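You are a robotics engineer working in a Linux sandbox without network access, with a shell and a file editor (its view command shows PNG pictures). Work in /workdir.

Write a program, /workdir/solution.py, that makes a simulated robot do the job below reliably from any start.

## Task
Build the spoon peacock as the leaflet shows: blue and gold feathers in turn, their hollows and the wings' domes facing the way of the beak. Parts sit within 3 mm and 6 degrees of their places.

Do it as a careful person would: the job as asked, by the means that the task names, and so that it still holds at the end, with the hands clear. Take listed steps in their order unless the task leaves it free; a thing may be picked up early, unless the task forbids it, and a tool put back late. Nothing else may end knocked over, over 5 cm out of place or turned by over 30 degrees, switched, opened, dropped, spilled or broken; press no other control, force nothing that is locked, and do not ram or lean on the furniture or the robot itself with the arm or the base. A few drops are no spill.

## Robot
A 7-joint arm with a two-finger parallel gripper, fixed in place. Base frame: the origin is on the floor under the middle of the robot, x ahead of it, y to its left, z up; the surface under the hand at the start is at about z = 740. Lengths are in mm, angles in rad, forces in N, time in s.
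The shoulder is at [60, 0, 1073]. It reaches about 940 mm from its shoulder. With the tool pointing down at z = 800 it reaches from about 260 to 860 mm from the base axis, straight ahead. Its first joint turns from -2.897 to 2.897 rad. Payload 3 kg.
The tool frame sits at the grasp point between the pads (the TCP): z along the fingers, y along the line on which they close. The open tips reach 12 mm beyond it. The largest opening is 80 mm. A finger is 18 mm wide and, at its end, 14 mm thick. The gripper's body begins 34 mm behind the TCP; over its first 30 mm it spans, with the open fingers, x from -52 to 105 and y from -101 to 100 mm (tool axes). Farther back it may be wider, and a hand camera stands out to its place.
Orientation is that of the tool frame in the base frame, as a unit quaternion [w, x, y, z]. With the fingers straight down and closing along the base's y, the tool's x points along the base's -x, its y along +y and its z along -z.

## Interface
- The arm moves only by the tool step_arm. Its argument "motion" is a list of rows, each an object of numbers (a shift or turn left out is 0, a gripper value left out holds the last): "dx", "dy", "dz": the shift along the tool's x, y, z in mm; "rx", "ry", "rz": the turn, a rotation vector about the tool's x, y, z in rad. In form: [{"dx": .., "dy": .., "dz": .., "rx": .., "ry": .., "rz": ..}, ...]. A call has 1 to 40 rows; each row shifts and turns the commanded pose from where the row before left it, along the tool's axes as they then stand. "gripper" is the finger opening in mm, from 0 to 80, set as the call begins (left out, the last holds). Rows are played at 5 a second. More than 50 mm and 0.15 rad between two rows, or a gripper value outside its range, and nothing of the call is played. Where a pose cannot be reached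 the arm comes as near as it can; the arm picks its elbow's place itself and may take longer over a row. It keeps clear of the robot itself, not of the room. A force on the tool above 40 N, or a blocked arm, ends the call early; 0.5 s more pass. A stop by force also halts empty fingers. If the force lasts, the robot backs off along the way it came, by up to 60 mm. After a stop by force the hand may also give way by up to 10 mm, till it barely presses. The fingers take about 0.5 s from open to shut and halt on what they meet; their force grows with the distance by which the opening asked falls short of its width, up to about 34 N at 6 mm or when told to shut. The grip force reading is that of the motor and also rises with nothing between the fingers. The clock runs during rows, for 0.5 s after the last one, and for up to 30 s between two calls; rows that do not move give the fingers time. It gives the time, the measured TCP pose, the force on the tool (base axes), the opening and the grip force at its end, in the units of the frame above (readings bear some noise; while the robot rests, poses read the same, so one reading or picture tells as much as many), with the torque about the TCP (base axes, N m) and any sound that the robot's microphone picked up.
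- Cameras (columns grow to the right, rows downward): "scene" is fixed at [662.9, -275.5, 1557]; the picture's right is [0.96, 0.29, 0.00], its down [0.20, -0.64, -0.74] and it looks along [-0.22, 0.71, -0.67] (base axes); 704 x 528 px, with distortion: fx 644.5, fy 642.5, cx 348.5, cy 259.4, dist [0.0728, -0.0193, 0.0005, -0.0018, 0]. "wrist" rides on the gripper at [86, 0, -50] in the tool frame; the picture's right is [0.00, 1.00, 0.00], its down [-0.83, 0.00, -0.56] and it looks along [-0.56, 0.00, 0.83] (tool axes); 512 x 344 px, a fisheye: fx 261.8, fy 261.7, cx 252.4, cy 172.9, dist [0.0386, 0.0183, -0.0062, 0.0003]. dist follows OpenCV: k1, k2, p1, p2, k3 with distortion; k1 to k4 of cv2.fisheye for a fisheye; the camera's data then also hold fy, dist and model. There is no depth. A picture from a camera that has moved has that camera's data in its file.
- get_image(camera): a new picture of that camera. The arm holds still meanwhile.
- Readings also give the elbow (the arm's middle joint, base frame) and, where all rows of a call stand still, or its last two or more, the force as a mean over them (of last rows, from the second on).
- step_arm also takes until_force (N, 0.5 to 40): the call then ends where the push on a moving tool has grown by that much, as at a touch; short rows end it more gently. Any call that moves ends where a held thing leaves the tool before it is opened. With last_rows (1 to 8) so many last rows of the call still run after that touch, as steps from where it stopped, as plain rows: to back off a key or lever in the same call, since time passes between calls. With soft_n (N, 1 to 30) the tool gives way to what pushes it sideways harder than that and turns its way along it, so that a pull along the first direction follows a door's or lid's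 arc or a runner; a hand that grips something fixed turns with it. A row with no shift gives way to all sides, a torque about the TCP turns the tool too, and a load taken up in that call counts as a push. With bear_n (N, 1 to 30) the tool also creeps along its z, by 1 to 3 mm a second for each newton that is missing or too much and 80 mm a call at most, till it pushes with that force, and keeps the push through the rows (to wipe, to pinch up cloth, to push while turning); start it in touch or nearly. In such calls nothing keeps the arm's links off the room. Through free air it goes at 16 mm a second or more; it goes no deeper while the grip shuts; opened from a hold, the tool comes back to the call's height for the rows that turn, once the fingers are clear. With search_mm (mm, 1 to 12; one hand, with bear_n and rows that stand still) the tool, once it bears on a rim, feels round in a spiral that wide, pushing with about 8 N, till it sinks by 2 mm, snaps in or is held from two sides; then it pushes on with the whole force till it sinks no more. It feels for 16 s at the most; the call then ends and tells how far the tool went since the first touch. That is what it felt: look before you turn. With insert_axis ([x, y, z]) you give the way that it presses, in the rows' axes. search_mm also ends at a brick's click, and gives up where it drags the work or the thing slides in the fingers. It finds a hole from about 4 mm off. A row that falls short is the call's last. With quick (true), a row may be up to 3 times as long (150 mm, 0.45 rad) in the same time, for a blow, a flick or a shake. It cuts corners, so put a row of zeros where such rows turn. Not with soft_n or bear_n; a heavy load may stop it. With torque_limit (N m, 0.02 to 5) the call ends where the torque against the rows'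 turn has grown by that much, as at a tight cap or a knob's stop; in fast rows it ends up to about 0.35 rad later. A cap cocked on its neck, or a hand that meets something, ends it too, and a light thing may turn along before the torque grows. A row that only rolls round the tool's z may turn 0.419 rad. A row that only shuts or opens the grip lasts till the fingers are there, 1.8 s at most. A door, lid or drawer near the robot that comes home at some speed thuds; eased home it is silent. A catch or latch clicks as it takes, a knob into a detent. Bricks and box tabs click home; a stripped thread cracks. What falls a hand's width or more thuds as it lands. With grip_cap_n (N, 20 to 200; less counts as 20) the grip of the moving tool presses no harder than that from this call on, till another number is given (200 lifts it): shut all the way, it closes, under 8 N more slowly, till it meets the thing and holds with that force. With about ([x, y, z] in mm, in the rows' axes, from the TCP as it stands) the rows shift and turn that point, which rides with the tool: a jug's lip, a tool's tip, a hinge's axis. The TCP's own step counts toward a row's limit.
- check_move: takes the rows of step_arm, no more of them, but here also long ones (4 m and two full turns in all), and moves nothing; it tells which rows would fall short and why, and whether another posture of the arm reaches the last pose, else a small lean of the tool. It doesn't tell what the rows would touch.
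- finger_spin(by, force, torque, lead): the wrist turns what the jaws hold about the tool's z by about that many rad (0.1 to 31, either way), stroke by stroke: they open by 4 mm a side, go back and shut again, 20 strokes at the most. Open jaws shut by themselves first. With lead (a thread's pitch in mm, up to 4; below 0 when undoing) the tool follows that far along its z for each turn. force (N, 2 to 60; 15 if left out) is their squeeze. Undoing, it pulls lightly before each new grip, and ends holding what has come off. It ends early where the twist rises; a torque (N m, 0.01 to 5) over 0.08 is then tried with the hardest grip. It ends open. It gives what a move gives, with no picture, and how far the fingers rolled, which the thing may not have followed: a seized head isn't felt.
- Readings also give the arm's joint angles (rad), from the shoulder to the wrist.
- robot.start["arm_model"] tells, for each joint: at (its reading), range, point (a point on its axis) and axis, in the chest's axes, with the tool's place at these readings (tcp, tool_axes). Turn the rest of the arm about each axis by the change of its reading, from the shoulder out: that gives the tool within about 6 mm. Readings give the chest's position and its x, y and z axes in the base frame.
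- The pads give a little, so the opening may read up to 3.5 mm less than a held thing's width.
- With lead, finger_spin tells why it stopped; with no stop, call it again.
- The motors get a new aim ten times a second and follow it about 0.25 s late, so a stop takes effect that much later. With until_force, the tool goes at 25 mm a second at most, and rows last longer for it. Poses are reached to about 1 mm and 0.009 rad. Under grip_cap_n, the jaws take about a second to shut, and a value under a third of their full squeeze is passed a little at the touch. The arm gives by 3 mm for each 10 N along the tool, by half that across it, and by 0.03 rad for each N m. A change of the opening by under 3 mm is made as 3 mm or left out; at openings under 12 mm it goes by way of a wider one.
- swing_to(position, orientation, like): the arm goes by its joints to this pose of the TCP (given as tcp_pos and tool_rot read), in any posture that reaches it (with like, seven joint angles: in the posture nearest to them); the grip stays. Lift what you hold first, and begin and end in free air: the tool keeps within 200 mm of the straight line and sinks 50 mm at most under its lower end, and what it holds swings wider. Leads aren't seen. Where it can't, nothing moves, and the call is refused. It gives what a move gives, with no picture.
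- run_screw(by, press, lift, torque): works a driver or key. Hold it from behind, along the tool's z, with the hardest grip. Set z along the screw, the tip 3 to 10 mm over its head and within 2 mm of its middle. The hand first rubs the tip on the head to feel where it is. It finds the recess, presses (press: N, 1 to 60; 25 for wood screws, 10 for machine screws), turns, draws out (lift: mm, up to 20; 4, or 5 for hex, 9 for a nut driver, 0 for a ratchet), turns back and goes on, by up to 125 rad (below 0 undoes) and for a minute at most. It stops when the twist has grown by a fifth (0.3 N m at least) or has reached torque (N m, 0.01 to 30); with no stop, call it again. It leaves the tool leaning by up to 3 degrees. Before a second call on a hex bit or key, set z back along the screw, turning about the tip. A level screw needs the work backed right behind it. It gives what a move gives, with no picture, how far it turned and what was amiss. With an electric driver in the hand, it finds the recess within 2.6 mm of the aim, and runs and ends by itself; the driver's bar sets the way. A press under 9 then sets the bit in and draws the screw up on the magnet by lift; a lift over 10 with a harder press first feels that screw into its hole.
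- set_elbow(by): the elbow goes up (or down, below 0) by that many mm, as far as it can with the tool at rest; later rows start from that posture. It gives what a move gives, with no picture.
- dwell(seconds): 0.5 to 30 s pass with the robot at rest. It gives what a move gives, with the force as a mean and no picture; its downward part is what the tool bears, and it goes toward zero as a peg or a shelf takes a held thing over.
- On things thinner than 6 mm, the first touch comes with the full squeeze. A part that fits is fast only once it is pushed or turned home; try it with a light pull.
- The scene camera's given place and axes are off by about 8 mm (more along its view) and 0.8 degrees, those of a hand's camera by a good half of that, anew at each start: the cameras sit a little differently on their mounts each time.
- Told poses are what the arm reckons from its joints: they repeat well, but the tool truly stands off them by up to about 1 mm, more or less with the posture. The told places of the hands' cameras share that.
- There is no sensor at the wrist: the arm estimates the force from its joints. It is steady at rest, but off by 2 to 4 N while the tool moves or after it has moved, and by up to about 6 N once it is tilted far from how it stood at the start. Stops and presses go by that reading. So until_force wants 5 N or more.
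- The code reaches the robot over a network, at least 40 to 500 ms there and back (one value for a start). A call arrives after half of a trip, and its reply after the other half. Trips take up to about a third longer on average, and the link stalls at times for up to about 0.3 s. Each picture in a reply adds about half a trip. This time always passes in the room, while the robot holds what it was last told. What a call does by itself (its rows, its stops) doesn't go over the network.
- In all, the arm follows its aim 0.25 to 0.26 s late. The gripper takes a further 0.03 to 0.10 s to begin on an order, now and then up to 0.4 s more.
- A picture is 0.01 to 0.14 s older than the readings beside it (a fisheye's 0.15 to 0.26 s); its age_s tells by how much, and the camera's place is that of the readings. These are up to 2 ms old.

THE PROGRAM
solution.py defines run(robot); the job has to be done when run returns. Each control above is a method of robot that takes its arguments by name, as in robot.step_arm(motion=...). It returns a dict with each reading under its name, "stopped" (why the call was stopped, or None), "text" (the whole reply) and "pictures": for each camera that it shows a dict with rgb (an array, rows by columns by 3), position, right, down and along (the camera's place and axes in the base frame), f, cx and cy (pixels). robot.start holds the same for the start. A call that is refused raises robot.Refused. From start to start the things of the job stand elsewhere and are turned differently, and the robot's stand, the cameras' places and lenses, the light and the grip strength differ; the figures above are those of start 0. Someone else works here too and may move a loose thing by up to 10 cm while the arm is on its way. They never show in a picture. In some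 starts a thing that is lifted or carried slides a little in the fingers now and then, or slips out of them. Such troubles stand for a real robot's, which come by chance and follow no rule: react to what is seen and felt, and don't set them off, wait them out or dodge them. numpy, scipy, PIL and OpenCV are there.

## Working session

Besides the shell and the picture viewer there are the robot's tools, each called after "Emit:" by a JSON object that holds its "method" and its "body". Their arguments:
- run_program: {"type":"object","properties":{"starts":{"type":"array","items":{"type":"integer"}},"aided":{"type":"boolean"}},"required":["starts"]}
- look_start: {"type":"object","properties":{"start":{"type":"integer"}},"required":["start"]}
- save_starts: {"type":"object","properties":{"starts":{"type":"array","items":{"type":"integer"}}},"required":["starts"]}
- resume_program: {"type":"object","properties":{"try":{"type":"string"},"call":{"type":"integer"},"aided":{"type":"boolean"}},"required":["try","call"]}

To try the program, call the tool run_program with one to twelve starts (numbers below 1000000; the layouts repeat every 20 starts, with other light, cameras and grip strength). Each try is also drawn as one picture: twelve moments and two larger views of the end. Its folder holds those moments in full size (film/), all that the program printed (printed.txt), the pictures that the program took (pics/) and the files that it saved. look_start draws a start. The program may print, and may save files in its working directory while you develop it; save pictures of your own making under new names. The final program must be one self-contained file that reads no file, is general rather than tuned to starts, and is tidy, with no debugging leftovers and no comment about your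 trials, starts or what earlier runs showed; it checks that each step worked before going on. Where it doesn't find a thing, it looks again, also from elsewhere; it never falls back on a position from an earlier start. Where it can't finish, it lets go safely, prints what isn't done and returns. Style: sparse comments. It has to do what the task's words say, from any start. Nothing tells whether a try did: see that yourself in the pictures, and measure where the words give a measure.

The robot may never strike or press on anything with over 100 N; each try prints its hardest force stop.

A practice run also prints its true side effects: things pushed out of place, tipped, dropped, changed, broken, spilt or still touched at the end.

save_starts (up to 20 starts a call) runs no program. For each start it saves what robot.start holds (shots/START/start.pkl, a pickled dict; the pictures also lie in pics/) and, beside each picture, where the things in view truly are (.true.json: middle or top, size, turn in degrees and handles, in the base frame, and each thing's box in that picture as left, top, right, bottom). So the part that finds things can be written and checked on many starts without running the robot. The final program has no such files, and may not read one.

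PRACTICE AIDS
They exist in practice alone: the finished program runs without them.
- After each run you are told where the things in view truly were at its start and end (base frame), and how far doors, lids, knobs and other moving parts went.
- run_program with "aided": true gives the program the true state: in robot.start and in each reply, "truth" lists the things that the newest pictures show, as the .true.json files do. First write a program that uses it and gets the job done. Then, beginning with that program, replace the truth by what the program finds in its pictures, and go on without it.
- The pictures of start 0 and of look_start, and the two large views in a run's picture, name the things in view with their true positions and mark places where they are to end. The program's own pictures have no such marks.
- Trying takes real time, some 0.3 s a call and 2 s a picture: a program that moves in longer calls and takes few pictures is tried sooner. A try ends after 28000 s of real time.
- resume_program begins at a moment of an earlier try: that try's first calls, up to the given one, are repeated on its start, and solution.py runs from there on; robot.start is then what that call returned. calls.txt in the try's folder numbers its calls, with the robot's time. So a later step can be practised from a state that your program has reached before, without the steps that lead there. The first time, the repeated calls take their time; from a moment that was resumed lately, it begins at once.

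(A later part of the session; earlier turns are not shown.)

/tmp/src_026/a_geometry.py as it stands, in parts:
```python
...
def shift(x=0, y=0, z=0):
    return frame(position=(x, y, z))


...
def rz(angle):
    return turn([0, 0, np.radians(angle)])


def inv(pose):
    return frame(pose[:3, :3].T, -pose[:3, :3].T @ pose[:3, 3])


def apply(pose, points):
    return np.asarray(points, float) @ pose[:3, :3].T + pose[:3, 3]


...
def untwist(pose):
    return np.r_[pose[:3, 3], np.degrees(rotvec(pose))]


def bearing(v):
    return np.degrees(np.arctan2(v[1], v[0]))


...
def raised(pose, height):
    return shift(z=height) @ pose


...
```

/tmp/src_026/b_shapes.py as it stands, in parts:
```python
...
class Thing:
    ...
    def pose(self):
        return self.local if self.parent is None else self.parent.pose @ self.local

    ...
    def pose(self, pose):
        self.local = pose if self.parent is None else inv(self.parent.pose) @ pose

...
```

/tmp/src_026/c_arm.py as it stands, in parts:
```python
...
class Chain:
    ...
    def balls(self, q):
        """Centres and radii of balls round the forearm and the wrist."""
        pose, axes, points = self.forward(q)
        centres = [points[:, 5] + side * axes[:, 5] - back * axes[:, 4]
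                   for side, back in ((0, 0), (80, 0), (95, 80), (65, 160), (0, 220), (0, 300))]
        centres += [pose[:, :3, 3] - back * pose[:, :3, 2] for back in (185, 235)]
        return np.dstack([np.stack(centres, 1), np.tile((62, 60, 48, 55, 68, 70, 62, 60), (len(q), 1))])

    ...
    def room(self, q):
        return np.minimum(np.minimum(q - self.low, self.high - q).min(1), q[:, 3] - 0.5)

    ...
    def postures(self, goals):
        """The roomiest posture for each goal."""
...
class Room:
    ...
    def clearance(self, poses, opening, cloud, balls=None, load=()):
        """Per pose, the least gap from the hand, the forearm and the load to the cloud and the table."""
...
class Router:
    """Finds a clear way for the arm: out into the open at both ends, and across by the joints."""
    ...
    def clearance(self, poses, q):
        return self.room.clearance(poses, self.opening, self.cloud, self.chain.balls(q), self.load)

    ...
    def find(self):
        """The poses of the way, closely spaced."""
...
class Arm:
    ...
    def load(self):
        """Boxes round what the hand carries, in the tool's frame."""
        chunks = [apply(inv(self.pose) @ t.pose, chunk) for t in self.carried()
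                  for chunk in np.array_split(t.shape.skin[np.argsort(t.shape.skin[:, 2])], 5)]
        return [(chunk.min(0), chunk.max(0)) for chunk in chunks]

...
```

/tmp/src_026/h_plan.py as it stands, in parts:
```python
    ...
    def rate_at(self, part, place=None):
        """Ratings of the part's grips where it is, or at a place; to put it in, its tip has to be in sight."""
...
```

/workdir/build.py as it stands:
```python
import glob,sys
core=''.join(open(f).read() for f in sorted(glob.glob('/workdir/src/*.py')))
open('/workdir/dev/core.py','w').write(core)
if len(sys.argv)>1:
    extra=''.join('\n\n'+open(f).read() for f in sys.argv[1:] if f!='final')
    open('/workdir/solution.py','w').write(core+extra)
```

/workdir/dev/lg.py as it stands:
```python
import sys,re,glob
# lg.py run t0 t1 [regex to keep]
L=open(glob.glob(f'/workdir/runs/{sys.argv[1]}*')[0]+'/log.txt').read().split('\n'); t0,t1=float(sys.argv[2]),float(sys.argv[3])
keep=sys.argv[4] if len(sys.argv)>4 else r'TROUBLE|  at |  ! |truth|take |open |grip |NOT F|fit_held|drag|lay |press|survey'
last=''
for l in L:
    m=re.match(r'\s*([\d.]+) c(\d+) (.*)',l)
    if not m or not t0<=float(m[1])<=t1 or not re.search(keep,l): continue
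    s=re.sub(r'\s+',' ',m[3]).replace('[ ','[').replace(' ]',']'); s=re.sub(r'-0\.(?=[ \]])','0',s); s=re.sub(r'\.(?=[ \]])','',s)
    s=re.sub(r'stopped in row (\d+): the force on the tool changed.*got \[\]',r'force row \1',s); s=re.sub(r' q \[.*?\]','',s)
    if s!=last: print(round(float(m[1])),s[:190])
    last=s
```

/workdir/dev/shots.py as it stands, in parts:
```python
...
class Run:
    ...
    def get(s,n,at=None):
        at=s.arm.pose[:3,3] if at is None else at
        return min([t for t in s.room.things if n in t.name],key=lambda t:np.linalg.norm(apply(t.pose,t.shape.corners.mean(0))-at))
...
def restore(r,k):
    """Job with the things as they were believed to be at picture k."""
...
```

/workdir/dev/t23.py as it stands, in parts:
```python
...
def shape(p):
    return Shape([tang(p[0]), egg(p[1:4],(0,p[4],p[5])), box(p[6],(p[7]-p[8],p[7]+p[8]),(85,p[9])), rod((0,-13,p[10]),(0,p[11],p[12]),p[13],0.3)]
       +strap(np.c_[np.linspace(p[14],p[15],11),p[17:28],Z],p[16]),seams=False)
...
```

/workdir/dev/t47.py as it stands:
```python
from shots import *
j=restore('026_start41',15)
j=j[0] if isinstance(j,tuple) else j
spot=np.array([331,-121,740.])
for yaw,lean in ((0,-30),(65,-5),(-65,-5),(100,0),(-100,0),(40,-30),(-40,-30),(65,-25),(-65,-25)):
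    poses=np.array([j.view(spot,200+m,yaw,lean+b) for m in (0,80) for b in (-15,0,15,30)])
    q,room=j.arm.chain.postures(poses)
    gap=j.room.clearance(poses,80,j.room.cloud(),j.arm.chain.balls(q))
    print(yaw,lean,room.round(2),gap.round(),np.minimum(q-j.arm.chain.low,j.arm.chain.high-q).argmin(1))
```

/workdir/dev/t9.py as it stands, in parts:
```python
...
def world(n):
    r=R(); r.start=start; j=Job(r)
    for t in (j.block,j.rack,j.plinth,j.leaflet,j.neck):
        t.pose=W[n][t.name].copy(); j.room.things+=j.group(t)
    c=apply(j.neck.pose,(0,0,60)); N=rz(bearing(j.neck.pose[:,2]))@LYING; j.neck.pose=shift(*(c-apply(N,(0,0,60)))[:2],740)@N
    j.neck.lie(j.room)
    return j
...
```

```bash
cd /workdir/dev; sed -i "s/restore('026_start41',15)/restore(Run('026_start41'),15)/" t47.py; python t47.py; cat >> shots.py <<'E'
def plan_view(j,path='/workdir/v/a.png',extra=(),scale=1.0):
    """Top view of the believed world."""
    pts=[apply(t.pose,t.shape.skin) for t in j.room.things]; allp=np.vstack(pts); lo=allp.min(0)-40; hi=allp.max(0)+40
    im=np.full((int((hi[0]-lo[0])*scale),int((hi[1]-lo[1])*scale),3),255,np.uint8)
    for P,c in [(p,None) for p in pts]+[(np.atleast_2d(e),(0,0,255)) for e in extra]:
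        for p in P[np.argsort(P[:,2])]:
            h=np.clip((p[2]-740)/200,0,1); cv2.circle(im,(int((hi[1]-p[1])*scale),int((hi[0]-p[0])*scale)),1,c or (int(200*(1-h)),int(150*h+40),int(255*h*.5)),-1)
    cv2.imwrite(path,im); return im
E
cat > t48.py <<'E'
from shots import *
ims=[]
for n in (47,43,49,52):
    r=Run(f'026_start{n}'); j=restore(r,len(r.shots)-1)
    ims.append(plan_view(j,scale=0.7))
h=max(i.shape[0] for i in ims); w=max(i.shape[1] for i in ims)
ims=[cv2.copyMakeBorder(i,0,h-i.shape[0],0,w-i.shape[1],cv2.BORDER_CONSTANT,value=(255,255,255)) for i in ims]
cv2.imwrite('/workdir/v/a.png',np.vstack([np.hstack(ims[:2]),np.hstack(ims[2:])]))
E
python t48.py; cd ..; python dev/lg.py 026_start47 330 420 'TROUBLE|lying|truth|grip|rake' | head -20
```

```text
0 -30 [ 0.73  0.44  0.17 -1.    0.79  0.45  0.12 -1.  ] [30. 30. 30. 30. 30. 30. 30. 30.] [3 3 3 3 3 3 3 3]
65 -5 [ 0.15  0.01 -1.    0.07  0.13 -1.   -1.    0.06] [30. 30. 30. 30. 30. 30. 30. 30.] [3 3 6 3 3 6 6 3]
-65 -5 [ 0.15 -1.   -1.   -1.    0.13 -1.   -1.   -1.  ] [30. 30. 30. 30. 30. 30. 30. 30.] [3 3 3 3 3 3 3 3]
100 0 [0.03 0.03 0.16 0.33 0.03 0.09 0.26 0.47] [30. 30. 30. 30. 30. 30. 30. 30.] [3 3 3 3 3 3 3 3]
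-100 0 [ 0.02  0.01 -1.    0.11  0.02  0.05  0.12  0.07] [30. 30. 30. 30. 30. 30. 30.  0.] [3 6 6 6 3 3 6 6]
40 -30 [ 0.61  0.37  0.14 -1.    0.66  0.37  0.11 -1.  ] [30. 30. 30. 30. 30. 30. 30. 30.] [3 3 3 3 3 3 3 3]
-40 -30 [ 0.64  0.38  0.14 -1.    0.69  0.39  0.1  -1.  ] [30. 30. 30. 30. 30. 30. 30. 30.] [3 3 3 3 3 3 3 3]
65 -25 [ 0.39  0.2   0.05 -1.    0.41  0.19  0.03 -1.  ] [30. 30. 30. 30. 30. 30. 30. 30.] [3 3 3 6 3 3 3 6]
-65 -25 [ 0.42  0.22  0.04 -1.    0.44  0.2   0.01 -1.  ] [30. 30. 30. 30. 30. 30. 30. 30.] [3 3 3 3 3 3 3 3]
344 TROUBLE Slipped the blue feather slipped out of the fingers ['advance', 'insert', 'travel2', 'travel', 'play'] [499.2 577.3 994.3]
353  [0 0 1.4 -1.8 1.5 0.7] truth [-273 8.4 72.8] off [-51.5 2.5 -2.8] tilt 3 vs 2.3
377  lying 68 [551.6 651 741.4] 0.95 [0 -1 -0.2] truth [-263.5 88.4 11.7] off [-0.8 0.5 0.4] tilt 99 vs 99.4
377  [501.1 577.3 765.2 -96 30.1 -24.7] truth [-263.5 88.4 11.7] off [-0.8 0.5 0.4] tilt 99 vs 99.4
377  grip none
377 rake blue feather
377 TROUBLE Trouble the blue feather lies out of the hand's reach ['advance', 'rake', 'raking'] [477.7 670.2 883.5]
377  grip none
377 rake blue feather
377 TROUBLE Trouble the blue feather lies out of the hand's reach ['advance', 'rake', 'raking'] [477.7 670.2 883.5]
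377  grip none
377 rake blue feather
377 TROUBLE Trouble the blue feather lies out of the hand's reach ['advance', 'rake', 'raking'] [477.7 670.2 883.5]
377  grip none
377 rake blue feather
377 TROUBLE Trouble the blue feather lies out of the hand's reach ['advance', 'rake', 'raking'] [477.7 670.2 883.5]
377  grip none
377 rake blue feather
377 TROUBLE Trouble the blue feather lies out of the hand's reach ['advance', 'rake', 'raking'] [477.7 670.2 883.5]
377  grip none
```

View /workdir/v/a.png

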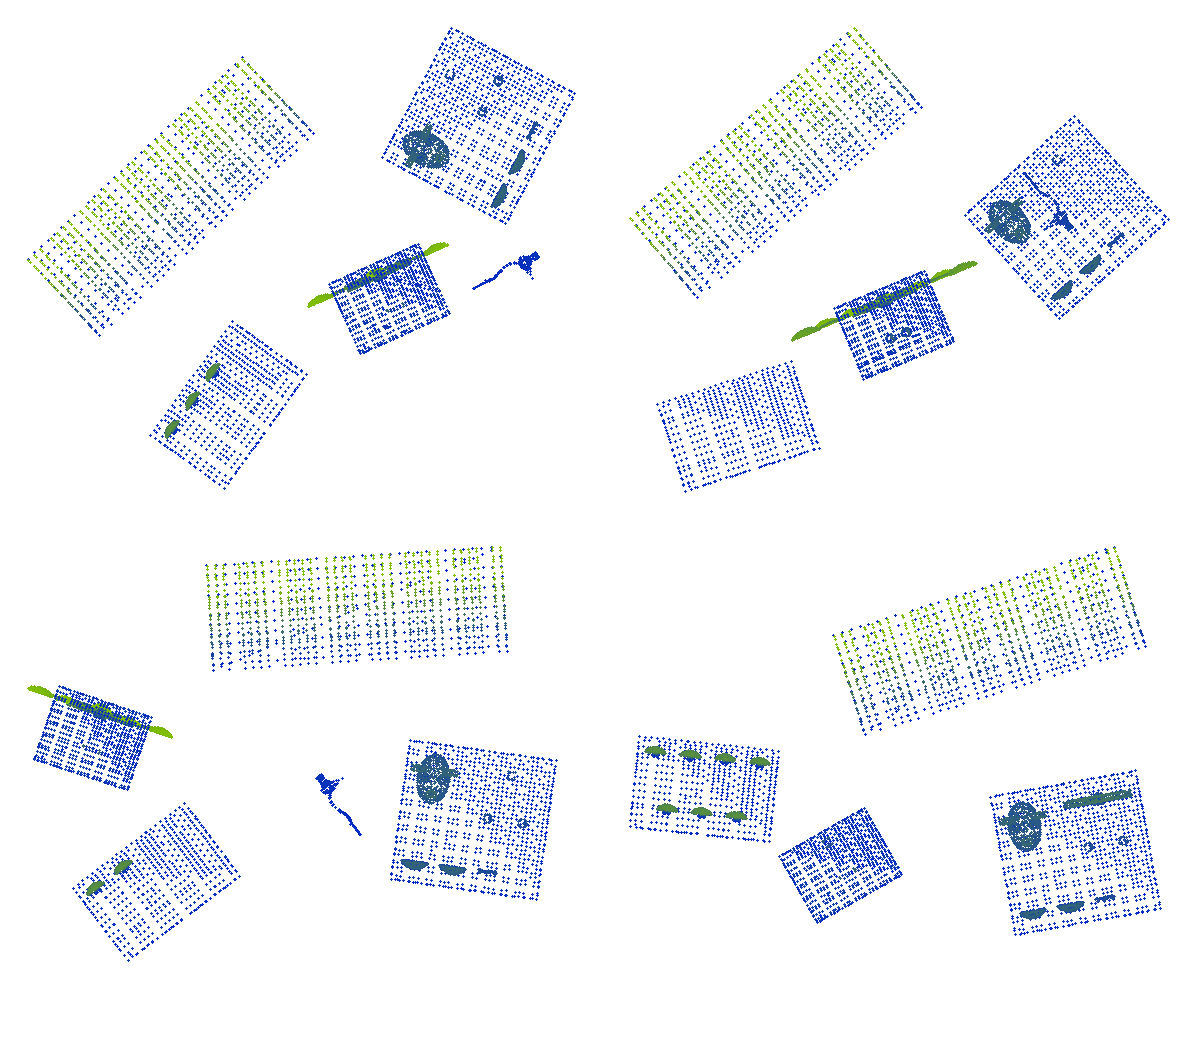

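```bash
cd /workdir; for d in runs/02[0-6]_start*; do [ -f $d/log.txt ] && grep -h -A40 "TROUBLE Slipped" $d/log.txt | awk -v d=${d#runs/} '/TROUBLE Slipped/{printf "\n%s %s", d, $0; n=0} /truth/&&/lying/&&n==0{n=1; printf " => %s", $0}' | sed "s/TROUBLE Slipped the//; s/slipped out of the fingers//; s/'travel2', 'travel', //; s/off \[.*\] tilt/tilt/; s/lying.*truth//" | tr -s ' ' | cut -c1-200; done; echo; for n in 40 45 46 50; do echo == $n; grep TROUBLE runs/026_start$n/log.txt | tr -s ' '| cut -c1-150 | head -9; done
```

```text
022_start42 291.6 c155 gold feather ['advance', 'inspect', 'play'] [ 587.8 312.6 1023.1]

022_start45 442.6 c266 blue feather ['advance', 'inspect', 'play'] [647.3 67.8 942.3]

022_start47 723.9 c429 wing ['advance', 'inspect', 'play'] [675. 615.9 968.9]

022_start49 265.7 c150 gold feather ['advance', 'inspect', 'play'] [ 675.1 -185.2 1032.4]
022_start49 466.4 c269 blue feather ['advance', 'inspect', 'play'] [ 398.9 161.8 1000.1]
022_start49 558.9 c324 tube ['advance', 'insert', 'play'] [ 707.1 -185.3 1070.8]

024_start40 858.1 c473 wing ['advance', 'inspect', 'play'] [487.6 600.4 927.6] => 884.2 c485 [-132.7 -29.4 4.3] tilt 82 vs 82.6
024_start40 959.9 c514 wing ['advance', 'inspect', 'play'] [338.9 618.2 972.7] => 984.5 c526 [-88.8 126.7 4.8] tilt 90 vs 91.0

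024_start45 457.5 c288 tube ['advance', 'insert', 'play'] [ 517.1 -428. 918.3] => 482.5 c301 [300.8 41.1 37.5] tilt 0 vs 0.4
024_start45 502.0 c311 tube ['advance', 'inspect', 'play'] [ 574.1 -403.3 910.1] => 525.4 c323 [254.4 57. 26.5] tilt 90 vs 89.7

024_start46 1189.0 c581 neck ['advance', 'inspect', 'play'] [ 426.9 552.9 1139.6] => 1201.9 c587 [ 68.7 -240.9 7. ] tilt 88 vs 9.1

024_start47 695.2 c396 blue feather ['advance', 'lay', 'play'] [424.9 552.5 826.3] => 720.4 c408 [-310.2 -229.2 2.8] tilt 87 vs 87.5
024_start47 1195.7 c694 neck ['advance', 'insert', 'play'] [355.7 591.1 991.5] => 1236.0 c715 [-318.2 -89.5 54.2] tilt 3 vs 3.4

026_start46 1041.2 c508 neck ['advance', 'inspect', 'play'] [345.3 197.7 978. ] => 1056.4 c514 [ 60.4 -377.9 -730.7] tilt 88 vs 106.0

026_start47 343.7 c181 blue feather ['advance', 'insert', 'play'] [499.2 577.3 994.3] => 377.2 c197 [-263.5 88.4 11.7] tilt 99 vs 99.4

026_start50 774.0 c490 neck ['advance', 'insert', 'play'] [175.9 631.7 916.1]

== 40
 882.6 c463 TROUBLE Trouble the neck seems to have slid in the fingers ['advance', 'insert'] [173. 636.1 890.5]
1000.6 c526 TROUBLE Trouble the crest seems to have slid in the fingers ['advance', 'insert'] [ 341.4 374.8 1016.3]
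== 45
 520.8 c316 TROUBLE Trouble the tube did not go in ['advance', 'insert'] [ 565.3 -136.7 879.5]
 770.5 c465 TROUBLE Trouble the neck did not go in ['advance', 'insert'] [519.5 206.5 887.9]
 802.0 c484 TROUBLE Trouble the neck did not go in ['advance', 'insert'] [519.3 204.4 892.1]
 914.1 c550 TROUBLE Trouble the crest seems to have slid in the fingers ['advance', 'insert'] [ 540.9 -112.4 1017.5]
== 46
 476.0 c228 TROUBLE Trouble the blue feather seems to have slid in the fingers ['advance', 'insert'] [631.5 371.4 925.8]
 560.1 c265 TROUBLE Trouble the blue feather seems to have slid in the fingers ['advance', 'insert'] [632. 371. 925.6]
 925.9 c449 TROUBLE Trouble the wing did not go in ['advance', 'insert'] [554. 403.7 926. ]
1041.2 c508 TROUBLE Slipped the neck slipped out of the fingers ['advance', 'inspect', 'travel2', 'travel', 'play'] [345.3 197.7 978. ]
2442.8 c1115 TROUBLE NoWay the arm does not get to its goal ['travel2', 'travel'] [-195.1 229.3 879.6]
== 50
 655.5 c420 TROUBLE Trouble the wing did not go in ['advance', 'insert'] [166.9 642. 846. ]
 774.0 c490 TROUBLE Slipped the neck slipped out of the fingers ['advance', 'insert', 'travel2', 'travel', 'play'] [175.9 631.7 916.1]
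```

```bash
cd /workdir/dev; ls ../runs/026_start52 | head -20; cat > t49.py <<'E'
from shots import *
r=Run('026_start43'); j=restore(r,len(r.shots)-1)
b=j.parts[10]; print(b.name,b.place is b.home, j.rate_at(b).round(2), j.rate_at(b,b.seat).round(2))
for g in b.grips:
    P=b.pose@g.pose; poses=np.array([P,P@shift(z=-45),raised(P,36)])
    q,room=j.arm.chain.postures(poses)
    print(room.round(2),[(t.name,x.round(1)) for t in j.room.things if t is not b for x in [j.room.clearance(poses,g.opening,apply(t.pose,t.shape.skin),j.arm.chain.balls(q))] if x.min()<10])
# 52
r=Run('026_start52'); j=restore(r,len(r.shots)-1)
d=pickle.load(open(glob.glob('/workdir/runs/026_start52/route*.pkl')[0],'rb'))
j.arm.reading=d['read']; j.arm.aim=d['aim']
for t,(n,P,h) in zip(j.room.things,d['things']): pass
s=Router(j.arm,d['goal']); print(s.gaps,s.spare,s.postures.round(2),[untwist(e).round() for e in s.ends])
try: print(len(s.find()))
except NoWay: print('noway')
E
python t49.py
```

```text
calls.txt
film
film.png
log.txt
pics
printed.txt
route59.pkl
shots.pkl
solution.py
body True [0. 0. 0.] [0.77 0.43 0.89]
[0.66 0.78 0.78] [('gold feather', array([15.9, 20.2,  8.4])), ('blue feather', array([ 0. , 11.8,  0. ]))]
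[0.49 0.56 0.55] [('wing', array([ 0., 30., 30.])), ('blue feather', array([ 8.2, 25. ,  5.6]))]
[1.06 1.04 1.05] [('gold feather', array([2. , 2.8, 1.9])), ('blue feather', array([0. , 1.4, 0. ]))]Traceback (most recent call last):
  File "/workdir/dev/t49.py", line 13, in <module>
    s=Router(j.arm,d['goal']); print(s.gaps,s.spare,s.postures.round(2),[untwist(e).round() for e in s.ends])
  File "/workdir/dev/core.py", line 430, in __init__
    raise NoWay("a pose is out of reach")
core.NoWay: a pose is out of reach
```

```bash
cd /workdir/dev; cat > t49.py <<'E'
from shots import *
r=Run('026_start52'); j=restore(r,len(r.shots)-1)
d=pickle.load(open(glob.glob('/workdir/runs/026_start52/route*.pkl')[0],'rb'))
g=d['goal']; print(untwist(g).round(),bearing(g[:,0]),untwist(j.plinth.pose))
q,room=j.arm.chain.postures(np.array([g@shift(z=z) for z in (45,30,15,0,-15,-40)])); print(q.round(2),room.round(2))
E
python t49.py
```

```text
[418. -67. 853. 174.  46.   0.] 29.67541731719737 [432.34 -58.79 739.97   0.01  -0.01 -60.32]
[[-1.07  0.2   0.75  2.79 -0.58  0.24 -3.43]
 [ 1.16  0.26 -1.17  2.78  0.75  0.35  1.91]
 [-0.09  0.01 -0.09  2.84  0.01  0.3   2.08]
 [-0.56 -0.05  0.39  2.84  0.06  0.35  2.08]
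 [-0.9  -0.14  0.78  2.84  0.24  0.41  2.08]
 [ 0.47 -0.24 -0.72  2.83 -0.32  0.52 -3.62]] [ 0.22  0.17 -1.   -1.   -1.    0.03]
```

```bash
cd /workdir; K='TROUBLE|  at |  ! |truth|take |open |grip |fit_held|insert'; python dev/lg.py 026_start40 850 1130 "$K" | cut -c1-150; echo; python dev/lg.py 026_start45 495 545 "$K" | cut -c1-150;  python dev/lg.py 026_start45 735 990 "$K" | cut -c1-150
```

```text
864  open 5.9 err [-0.1 0 -0.2 0 0 0] F [2.2 -0.1 -1.2]
876  fit_held 0.51
876  truth [-82.7 219.4 257.8] off [-0.4 -0.9 -0.7] tilt 12 vs 10.6 open 5.9 vs grip [0.1 0.5 0.2 0 -0.5 -0.2]
876  grip 23 to rack [-50 -40 4 0 0 180]
876 insert neck 
883 TROUBLE Trouble the neck seems to have slid in the fingers ['advance', 'insert'] [173 636.1 890.5]
893  fit_held 3.56
893  truth [-140.2 190.1 242.9] off [-1.3 -0.8 -0.5] tilt 4 vs 3.6 open 5.5 vs grip [0.6 0.5 4.5 -0.8 0.4 -0.3]
893  grip 23 to rack [-50 -40 4 0 0 180]
893 insert neck 
909  at [-0.2 0.1 9.8 0.2 0.1 -0.1] F [-1.3 -1.7 -1.9]
912  at [-0.4 0.4 3 0.1 0.1 -0.1] F [-0.7 -2.5 -1.4]
925  [-0.1 0.1 0.8 4 0.3 -1.1] truth [-319.9 -4.8 53.8] off [0 0.1 -1.3] tilt 3 vs 4.0
925  grip 1 to body [0 -21.9 53 0 0 0]
925 take neck 
941  open 11.7 err [-0.4 0 0.3 0 0.1 0] F [1.1 0.3 0.5]
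943 insert neck 
955  fit_held 0.72
964  at [0.4 -0.2 9.5 0.5 -0.2 0.7] F [-0.7 1.2 -1.8]
967  at [0.3 -0.4 -0.5 0.2 0.1 0.6] F [0.2 -1.6 3.2]
978  [-0.1 0 -0.2 2.2 0.4 0.3] truth [-0.7 -51.1 165.5] off [-0.1 -0.1 -0.9] tilt 2 vs 2.3
978  grip 0 to neck [0 -4 87 0 0 0]
978 take crest 
993  open 3.9 err [0 0 0.3 0 -0.1 0] F [1.1 -0.7 0.3]
995 insert crest 
1001  fit_held 8.36
1001 TROUBLE Trouble the crest seems to have slid in the fingers ['advance', 'insert'] [341.4 374.8 1016.3]
1010  fit_held 8.57
1010  truth [-94.2 204.3 220.4] off [1.5 0.4 -0.8] tilt 0 vs 0.8 open 3.9 vs grip [-0.5 0.1 9 -0.1 -0.1 -0.1]
1010  grip 6 to block [80 -70 4 0 0 0]
1010 insert crest 
1025  at [0 -0.4 10 0 0.1 0] F [0.3 0.7 -1.5]
1028  at [-0.2 -0.5 3.2 0 0.1 0] F [-0.5 -0.1 -1.2]
1043  [0.1 -0.3 0.3 0.6 0.7 -0.2] truth [354 19 28.7] off [0.3 -0.3 -1] tilt 0 vs 1.1
1043  grip 0 to neck [0 -4 87 0 0 0]
1043 take crest 
1060  open 3.9 err [0.2 0 -0.2 0 0 0] F [1.4 1.1 -1.6]
1062 insert crest 
1068  fit_held 0.64
1076  at [0.1 0 9 -0.6 -0.4 0.2] F [-0.8 0 -0.6]
1078  at [-0.9 1 1.1 0.7 0 -2.7] F [0 -0.2 7]
1093  [-0.1 -0.1 2.2 4 -0.2 -0.5] truth [-0.5 -50.6 229.8] off [0.5 0.7 0.8] tilt 8 vs 8.1
1093 take crest 
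1106  open 3.9 err [-0.3 0 0.2 0 0 0] F [-0.7 0.1 0]
1107  at [-1.5 0.5 1.6 1 0 -2.1] F [-0.4 -1.1 9.2]
1109  at [-1.9 0.3 1.2 1.7 -0.7 0.2] F [0 -1.5 19.2]
1124  [0 -0.1 2.2 3.8 -0.4 -1] truth [-0.7 -50.1 229.5] off [-0.8 0.6 0.2] tilt 8 vs 7.9
1124 take crest 

504  open 11.2 err [-0.1 0 0 0 -0.2 0] F [1.3 1.2 0.5]
506 insert tube 
512  fit_held 0.56
517  ! force row 5 F [2.0, -0.3, 1.9] open 11.2
519  at [0.1 -0.2 52.6 0.1 0.1 0.2] F [-0.4 2 1.9]
521 TROUBLE Trouble the tube did not go in ['advance', 'insert'] [565.3 -136.7 879.5]
529  fit_held 0.46
529  truth [4.3 193.6 224.2] off [1.6 -1.2 -0.7] tilt 10 vs 9.2 open 11.2 vs grip [-1 0.2 0.3 0.4 -0.4 -0.1]
529  grip 15 to plinth [12 -16 28 0 0 0]
529 insert tube 
541  at [0 -0.2 46.5 0.1 0.1 -0.2] F [-0.6 1.4 -0.3]
543  at [0 -0.7 35.7 0.1 0.1 -0.2] F [-1.4 1.9 0.8]
755  fit_held 1.53
755  truth [-43.1 184.5 260.7] off [-0.8 -2.1 0] tilt 11 vs 10.2 open 5.7 vs grip [0 0.6 -0.2 -0.5 -0.8 0.1]
755  grip 25 to rack [-75 40 4 0 0 180]
755 insert neck 
762  fit_held 0.69
767  ! force row 6 F [-1.7, 1.1, 0.0] open 5.7
768  at [-0.3 -0.3 16.1 0 0.3 0.2] F [1.7 1.1 0]
770 TROUBLE Trouble the neck did not go in ['advance', 'insert'] [519.5 206.5 887.9]
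781  fit_held 5.08
781  truth [-39.2 182.7 255.7] off [0.3 -1.8 -1.2] tilt 12 vs 12.3 open 5.5 vs grip [0.8 0.6 1.3 -0.5 1.4 0]
781  grip 25 to rack [-75 40 4 0 0 180]
781 insert neck 
798  ! force row 5 F [0.1, 1.2, -0.2] open 5.4
800  at [0.1 0 18.9 -0.1 -0.4 0.8] F [1 -0.6 -0.2]
802 TROUBLE Trouble the neck did not go in ['advance', 'insert'] [519.3 204.4 892.1]
813  fit_held 4.68
813  truth [-38.9 181.8 262.7] off [-2.5 -1.7 0] tilt 13 vs 14.5 open 5.4 vs grip [0.1 1.2 5.6 -0.3 3.7 -0.2]
813  grip 25 to rack [-50 -40 4 0 0 180]
813 insert neck 
831  at [0.5 -0.2 10.6 0.2 0.1 0] F [1.7 -1.2 -1.3]
832  at [-0.2 -0.3 2.5 0.2 -0.1 0.1] F [1.7 -1.2 -2]
845  [-0.3 -0.2 1.2 3.8 -2.1 1.6] truth [-231.2 -217.2 56.4] off [-1.3 0.1 -0.6] tilt 4 vs 4.3
845  grip 1 to body [0 -21.9 53 0 0 0]
845 take neck 
860  open 11.8 err [0.2 0 0 0 -0.3 0] F [0.1 1 0.7]
862 insert neck 
876  fit_held 1.03
882  at [0 -0.3 9.4 0.6 -0.2 0.1] F [-1.3 1 0.4]
885  at [0.1 -0.7 0.3 1.2 -0.3 0.2] F [-1.2 -1 7.6]
894  [0.2 0 0.8 2.1 -0.3 -0.1] truth [0.9 -51.8 165.7] off [1.5 -1.1 -1.8] tilt 2 vs 2.1
894  grip 0 to neck [0 -4 87 0 0 0]
894 take crest 
907  open 4.0 err [0.3 0 -0.1 0 0.1 0] F [0.8 -0.1 0.9]
909 insert crest 
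914  fit_held 9.24
914 TROUBLE Trouble the crest seems to have slid in the fingers ['advance', 'insert'] [540.9 -112.4 1017.5]
922  fit_held 9.24
922  truth [3.6 192 220.4] off [1.2 1.6 -0.8] tilt 0 vs 0.4 open 4.0 vs grip [-0.4 0.3 9.2 0 0.3 -0.3]
922  grip 6 to block [80 -70 4 0 0 0]
922 insert crest 
937  at [-0.1 -0.2 10.1 0 0.3 0.1] F [0.3 0.7 0]
938  at [0 -0.3 3.8 0 0.2 0.1] F [-0.6 1.4 0.4]
953  [0 -0.1 -0.3 -0.1 0.7 -0.7] truth [395.5 29.8 29.4] off [0.3 -1.5 -0.6] tilt 0 vs 0.8
953  grip 0 to neck [0 -4 87 0 0 0]
953 take crest 
966  open 4.0 err [-0.2 0 0 0 0 0] F [0.6 1.2 0.8]
968 insert crest 
973  fit_held 0.35
983  at [-0.4 0.1 8.5 -0.4 -0.3 -2.7] F [-0.4 0.4 0.6]
985  at [-1.6 0.7 0.4 0.7 -0.9 -2.4] F [-0.9 -0.5 5.9]
```

```bash
cd /workdir; python - <<'E'
import json,glob
f=sorted(glob.glob('shots/*/*.true.json')+glob.glob('shots/*/*/*.true.json'))[0]; d=json.load(open(f)); print(f, type(d))
L=d if isinstance(d,list) else d.get('things',d)
for x in L:
    if any(k in x['name'] for k in('crest','neck')): print(x)
print({k for x in L for k in x})
E
cd dev; cat > t50.py <<'E'
from shots import *
for n in (40,44,45,48,50):
    r=Run(f'026_start{n}'); T=r.shots[-1]['truth']; P=[x for x in T if 'plinth' in x['name']][0]
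    j=restore(r,len(r.shots)-1); F=shift(*P['centre'][:2],740)@rz(bearing(j.plinth.pose[:,0]))
    print(n,*[f"{x['name'].split()[-1][:2]}{apply(inv(F),x['centre'])}t{x['tilt']}" for x in T if x['name'].split()[-1] in('body','neck','crest','wing','fan')])
    print('   ',*[f"{apply(inv(F),x['centre'])}t{x['tilt']}" for x in T if 'feather' in x['name']])
for p in j.parts:
    p.parent,p.local=p.seat.owner,p.seat.local
print([(p.kind,apply(inv(j.plinth.pose)@p.pose,(p.shape.corners.min(0)+p.shape.corners.max(0))/2)) for p in j.parts if p.kind!='tube'])
E
python t50.py | sed 's/array//g' | tr -s ' '
```

```text
shots/0/pics/000_scene.true.json <class 'dict'>
{'name': 'peacock neck', 'centre': [812.0, 304.0, 747.0], 'size': [16.0, 36.0, 102.0], 'yaw': 104.0, 'tilt': 88, 'foot_top_z': [736.0, 759.0], 'box': [522, 430, 598, 472]}
{'name': 'crest', 'centre': [584.0, 181.0, 769.0], 'size': [27.0, 5.0, 50.0], 'yaw': -45.0, 'tilt': 1, 'foot_top_z': [744.0, 794.0], 'box': [376, 453, 389, 477]}
{'name', 'foot_top_z', 'yaw', 'centre', 'tilt', 'box', 'size'}
40 fa[-0.22 37.64 81. ]t1 bo[ -0.49 -16.39 97. ]t2 wi[-48.69 -10.56 141. ]t50 wi[ 47.35 -11.6 140. ]t50 ne[ -0.91 -54.81 164. ]t3 cr[ -1.19 -52. 229. ]t8
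 [-84.37 40.58 126. ]t57 [-62.35 40.66 149. ]t39 [ 84.78 40.47 124. ]t58 [ 63.53 39.76 148. ]t40 [-34.69 41.3 164. ]t21 [ 0.63 43.41 170. ]t3 [ 35.74 40.53 164. ]t22
44 fa[-0.35 38.18 81. ]t0 bo[ 0.15 -16.97 97. ]t2 wi[-47.28 -11.04 140. ]t50 wi[ 48.18 -10.88 140. ]t50 ne[ 0.5 -55.15 164. ]t3 cr[ 1.19 -53.02 229. ]t8
 [-84.52 40.96 125. ]t58 [-62.59 40.45 148. ]t40 [ 84.49 40.36 125. ]t58 [ 63.28 40.17 148. ]t40 [-35.01 39.99 164. ]t22 [ 0.32 43.14 170. ]t3 [ 34.98 41.33 164. ]t22
45 fa[ 0.12 38.63 81. ]t0 bo[ -0.2 -16.15 97. ]t1 wi[-47.67 -9.8 141. ]t50 wi[ 47.97 -10.45 140. ]t50 ne[ 0.61 -54.42 164. ]t3 cr[ 1.04 -49.97 229. ]t3
 [-84.53 41.37 125. ]t58 [-63.35 42.03 148. ]t40 [ 84.26 39.97 125. ]t57 [ 62.72 40.25 149. ]t39 [-35.14 41.12 164. ]t22 [ 0.19 44.01 170. ]t3 [ 34.51 41.16 164. ]t21
48 fa[ 0.54 38.21 81. ]t1 bo[ 0.39 -16.97 97. ]t2 wi[-47.12 -11.69 140. ]t50 wi[ 47.64 -10.93 140. ]t50 ne[ 0.54 -54.45 164. ]t3 cr[ 0.48 -51.62 229. ]t8
 [-83.67 39.81 126. ]t57 [-61.05 40.33 149. ]t39 [ 86.06 40.88 124. ]t58 [ 64.85 40.39 148. ]t40 [-32.77 40.98 164. ]t21 [ 1.82 43.89 170. ]t3 [ 36.54 41.16 163. ]t22
50 fa[-0.31 38.21 81. ]t0 bo[ 0.03 -16.28 97. ]t2 wi[-47.72 -9.23 141. ]t49 wi[ 47.19 -10.61 140. ]t50 ne[ -0.41 -53.81 164. ]t3 cr[ 0.2 -51.66 229. ]t8
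 [-85.39 41.45 125. ]t58 [-63.46 41.73 148. ]t40 [ 84.52 40.62 125. ]t58 [ 62.53 41.75 148. ]t40 [-35.21 43.01 164. ]t22 [ -0.56 43.86 170. ]t3 [ 34.95 41.21 164. ]t22
[('fan', ([ 0. , 38. , 80.96])), ('feather', ([-59.9 , 40.55, 150.44])), ('feather', ([ 0. , 40.55, 169.9 ])), ('feather', ([ 59.9 , 40.55, 150.44])), ('feather', ([-82.44, 40.55, 127.9 ])), ('feather', ([-31.49, 40.55, 164.91])), ('feather', ([ 31.49, 40.55, 164.91])), ('feather', ([ 82.44, 40.55, 127.9 ])), ('body', ([ 0., -16., 97.])), ('wing', ([ 45.27, -7.45, 141.47])), ('wing', ([-45.27, -7.45, 141.47])), ('neck', ([ 0. , -49.94, 166. ])), ('crest', ([ 0. , -41.9 , 227.25]))]
```

```bash
cd /workdir; for n in 44 48 50; do grep -A3 "study" runs/026_start$n/log.txt | grep -E "truth \[" | grep -v lying | tail -8 | tr -s ' ' | cut -c1-130; echo; done; tail -9 runs/026_start44/log.txt | tr -s ' ' | sed 's/.*\] \([a-z ]*[0-9.]* \[[^]]*\]\)$/\1/' | cut -c1-100; python dev/lg.py 026_start44 560 690 '  at |insert' | cut -c1-100
```

```text
 489.9 c292 [-0.1 0.3 0.6 0. -0.2 0. ] truth [-12.1 -15.6 45.8] off [-0. 0.1 0.2] tilt 0 vs 0.4
 532.5 c319 [ 0.1 -0.3 0.8 0.1 -0.1 -0. ] truth [ 12.1 -16.1 46. ] off [-0. 0.2 0.3] tilt 0 vs 0.4
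 572.2 c345 [-0.4 0.3 0.9 -0.6 -0.1 0.3] truth [ 0.3 -15.3 98.1] off [0.7 0.1 0.2] tilt 0 vs 0.3
 612.9 c373 [ 0.1 -0.2 1.3 3.3 3.4 0.7] truth [ 48.3 -8.3 140.8] off [1.1 0.4 0.3] tilt 50 vs 48.9
 663.0 c401 [-0.1 0.1 0.3 2.9 -4.6 -0. ] truth [-47.6 -9.6 140.8] off [0. 0. 0.2] tilt 50 vs 49.6
 730.1 c435 [-0.1 -0.2 0.9 3.7 -0.3 -1.6] truth [-153.4 -241.7 56. ] off [ 0.8 0. -0.8] tilt 3 vs 3.7
 774.6 c462 [-0. 0. 0.5 2. 0.1 0.1] truth [ 0.3 -51.2 166.2] off [ 0.2 -0.5 -0.8] tilt 2 vs 2.2
 818.8 c491 [ 0.2 -0.2 1.8 4. 0.6 -0.8] truth [ 0.4 -50.9 230.2] off [ 0.6 -0.5 0.7] tilt 8 vs 8.0

 609.1 c310 [-0.3 -0.1 1.2 0.2 -0.2 0. ] truth [-12.3 -15.9 46.3] off [-0. 0.2 0.1] tilt 0 vs 0.6
 661.8 c341 [ 0.3 0.2 1.1 0.1 -0.1 0. ] truth [ 12.5 -16.3 46.7] off [ 0.3 -0.6 0.6] tilt 0 vs 0.6
 706.4 c367 [ 0.4 0.2 1.1 -1. -0.4 -0. ] truth [ 0.6 -14.8 99.3] off [0.4 0.5 1.2] tilt 0 vs 0.6
 753.1 c395 [ 0. -0.1 1. 3.3 5.1 0.9] truth [ 47.7 -8.6 141.9] off [-0.3 -0.2 0.6] tilt 50 vs 49.6
 803.8 c425 [-0.1 -0.1 1.3 3.6 -3.5 -0. ] truth [-47.3 -8.7 141.5] off [ 0.3 -0.2 -0.1] tilt 50 vs 48.9
 868.4 c458 [ 0.1 0.1 0.3 2.3 0.1 -0. ] truth [ 1.1 -51.3 167.9] off [ 0.8 -1.2 0.5] tilt 2 vs 2.1
 918.6 c488 [-0.1 -0.2 2.2 0.2 -0.3 -0.9] truth [ 0.4 -49. 231.8] off [ 0.2 -0.4 1.5] tilt 3 vs 4.2
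 953.4 c509 [-0.1 0. 1.5 3.9 -0.7 -0.3] truth [ 1.4 -48.9 231.3] off [0.2 0.9 1.8] tilt 8 vs 8.0

 579.2 c369 [ 0. 0.2 0.6 -0.2 0.3 0.1] truth [ 2.7 -16.2 97.4] off [ 2.5 -0.5 -0.2] tilt 0 vs 0.3
 615.4 c396 [ 0.1 -0.1 0.6 3.5 3.7 0.2] truth [ 47.5 -9.8 140.7] off [ 0.2 -0.5 0.4] tilt 50 vs 48.9
 687.4 c443 [ 0.1 0.2 0.8 3. -0.5 -0.4] truth [-276.6 8.5 45.5] off [-1.6 -0.8 -0.6] tilt 3 vs 3.1
 736.3 c472 [-0.2 -0. 1.1 0.8 -3.6 -4.2] truth [-47. -8.1 140.9] off [ 0.1 -0.7 -0.8] tilt 49 vs 48.6
 782.3 c494 [ 0.2 0.3 1.7 3.9 -0.4 -0.2] truth [-276. 18.1 55.1] off [-1. -1. -1.1] tilt 3 vs 4.0
 782.3 c494 [163.3 637.8 745.1 2.6 4.2 128.4] truth [-276. 18.1 55.1] off [-1. -1. -1.1] tilt 3 vs 4.0
 830.3 c526 [-0.1 -0. 0. 2.4 0. 0.8] truth [ -0.3 -52.4 165.9] off [ 0.3 -1.1 -0.4] tilt 2 vs 2.6
 874.8 c559 [-0.1 -0.3 1.8 4.7 -0.5 -0.3] truth [ -0.7 -52. 229.5] off [ 0.3 -1.3 0.9] tilt 8 vs 8.2

blue feather 0.65 [ 0. 0. 0. -0.2 0.1 -0.2]
blue feather 0.71 [ 0.1 0. 0.1 -0.1 -0.2 -0.3]
blue feather 0.66 [ 0.1 -0.1 -0.1 -0.1 0.1 1.6]
blue feather 0.69 [-0. -0. 0.1 -0.1 0.2 0.3]
body 0.45 [-0.2 -0. 0.2 1.3 0.5 -0.1]
wing 0.52 [-0. -0.1 0.1 -0.2 0.2 -0.7]
wing 0.50 [ 0. -0. 0.3 -0.1 -0.2 -0.4]
neck 0.50 [ 0.2 0.2 -0. 0.9 -0.6 0.4]
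crest 0.50 [ 0.1 -0. 0.1 -0.4 -0.7 0. ]
562  at [-0.6 0.3 1 0.1 0 0] F [-0.6 -0.7 6.4]
588 insert wing 
600  at [0.2 -0.5 11.1 0.5 0.3 0.3] F [2 1.1 -2.1]
602  at [0.2 -0.6 0.4 0.7 0.4 0.3] F [2.6 1.6 0.7]
633 insert wing 
650  at [-0.1 0.3 10.5 -0.6 -0.2 -0.4] F [0 0 1.8]
652  at [-0.2 0.1 0.7 -0.2 -0.5 -0.4] F [-0.1 2.3 4.9]
```

```bash
cd /workdir/dev; cat simdrop.py; cat all.sh; cat t9.py | head -30
```

```text
from sim import *
import io,contextlib
def trial(n,kind,seed):
    rnd=np.random.default_rng(seed); j=make(n); w=world(n)
    if n not in cache:
        with contextlib.redirect_stdout(io.StringIO()): j.attempt(j.set_plinth); j.attempt(j.park,j.neck); j.take_stock()
        cache[n]=(j.plinth.pose,j.neck.pose)
    j=make(n); j.survey(); j.plinth.pose,j.neck.pose=cache[n]; j.neck.lie(j.room); j.room.things.append(j.neck); j.stale=False; j.eye.doubt=0; j.order_feathers()
    part=rnd.choice([p for p in j.parts if p.kind==kind])
    for p in j.parts[:j.parts.index(part)]: p.stand(p.seat)
    a,b=part.pose[:2,3],part.seat.pose[:2,3]; j.room.things.remove(part); cloud=cKDTree(j.room.cloud()); part.rest_on(None)
    while True:
        spot=a+(b-a)*rnd.uniform()+rnd.normal(size=2)*55
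        pose=shift(*spot,760)@rz(rnd.uniform(0,360))@RESTS[kind][rnd.integers(len(RESTS[kind]))]@shift(*-part.shape.middle)
        pose=j.room.settled(part.shape,pose,36); pts=apply(pose,part.shape.skin)
        if cloud.query(pts+(0,0,8))[0].min()>5 and j.outside(spot)<40 and (apply(inv(j.leaflet.pose),pts)[:,1].max()<0): break
    part.pose=pose; j.row.clear(); failures=0
    with contextlib.redirect_stdout(io.StringIO()):
        for k in range(12):
            if j.seated(part): break
            held=j.arm.held; worked=j.attempt(j.advance,part,failures); failures=0 if worked else 1 if j.arm.held is not held else failures+1
    row=[x for k,x in enumerate(j.row) if not k or x!=j.row[k-1]]
    return j,part,pose,row
cache={}
if __name__=='__main__':
  for n in map(int,sys.argv[3:]):
    for kind in sys.argv[1].split(','):
        seed=n*100+int(sys.argv[2]); j,part,pose,row=trial(n,kind,seed+len(kind))
        c=apply(pose,part.shape.middle)
        print(n,kind[:2],'ok ' if j.seated(part) else 'BAD',apply(inv(j.plinth.pose),c).round().astype(int),*row[:9],flush=True)
cd /workdir; python build.py; cd dev; export OMP_NUM_THREADS=1 OPENBLAS_NUM_THREADS=1
(timeout 560 python $1 0 2 4 6 8 10 12 14 16 18 >a.txt 2>&1 & timeout 560 python $1 1 3 5 7 9 11 13 15 17 19 > b.txt 2>&1; wait); cat a.txt b.txt
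from fake import *
W=pickle.load(open('worlds.pkl','rb')); start=load(0)['start']
def world(n):
    r=R(); r.start=start; j=Job(r)
    for t in (j.block,j.rack,j.plinth,j.leaflet,j.neck):
        t.pose=W[n][t.name].copy(); j.room.things+=j.group(t)
    c=apply(j.neck.pose,(0,0,60)); N=rz(bearing(j.neck.pose[:,2]))@LYING; j.neck.pose=shift(*(c-apply(N,(0,0,60)))[:2],740)@N
    j.neck.lie(j.room)
    return j
if __name__=='__main__':
  j=world(12); j.plinth.pose=shift(560,-100,740)@rz(-100); j.neck.pose=shift(-100,0,0)@j.neck.pose
  for p in j.parts:
    print(p.name,j.rate_at(p),j.rate_at(p,p.seat)); p.parent,p.local=p.seat.owner,p.seat.local
```

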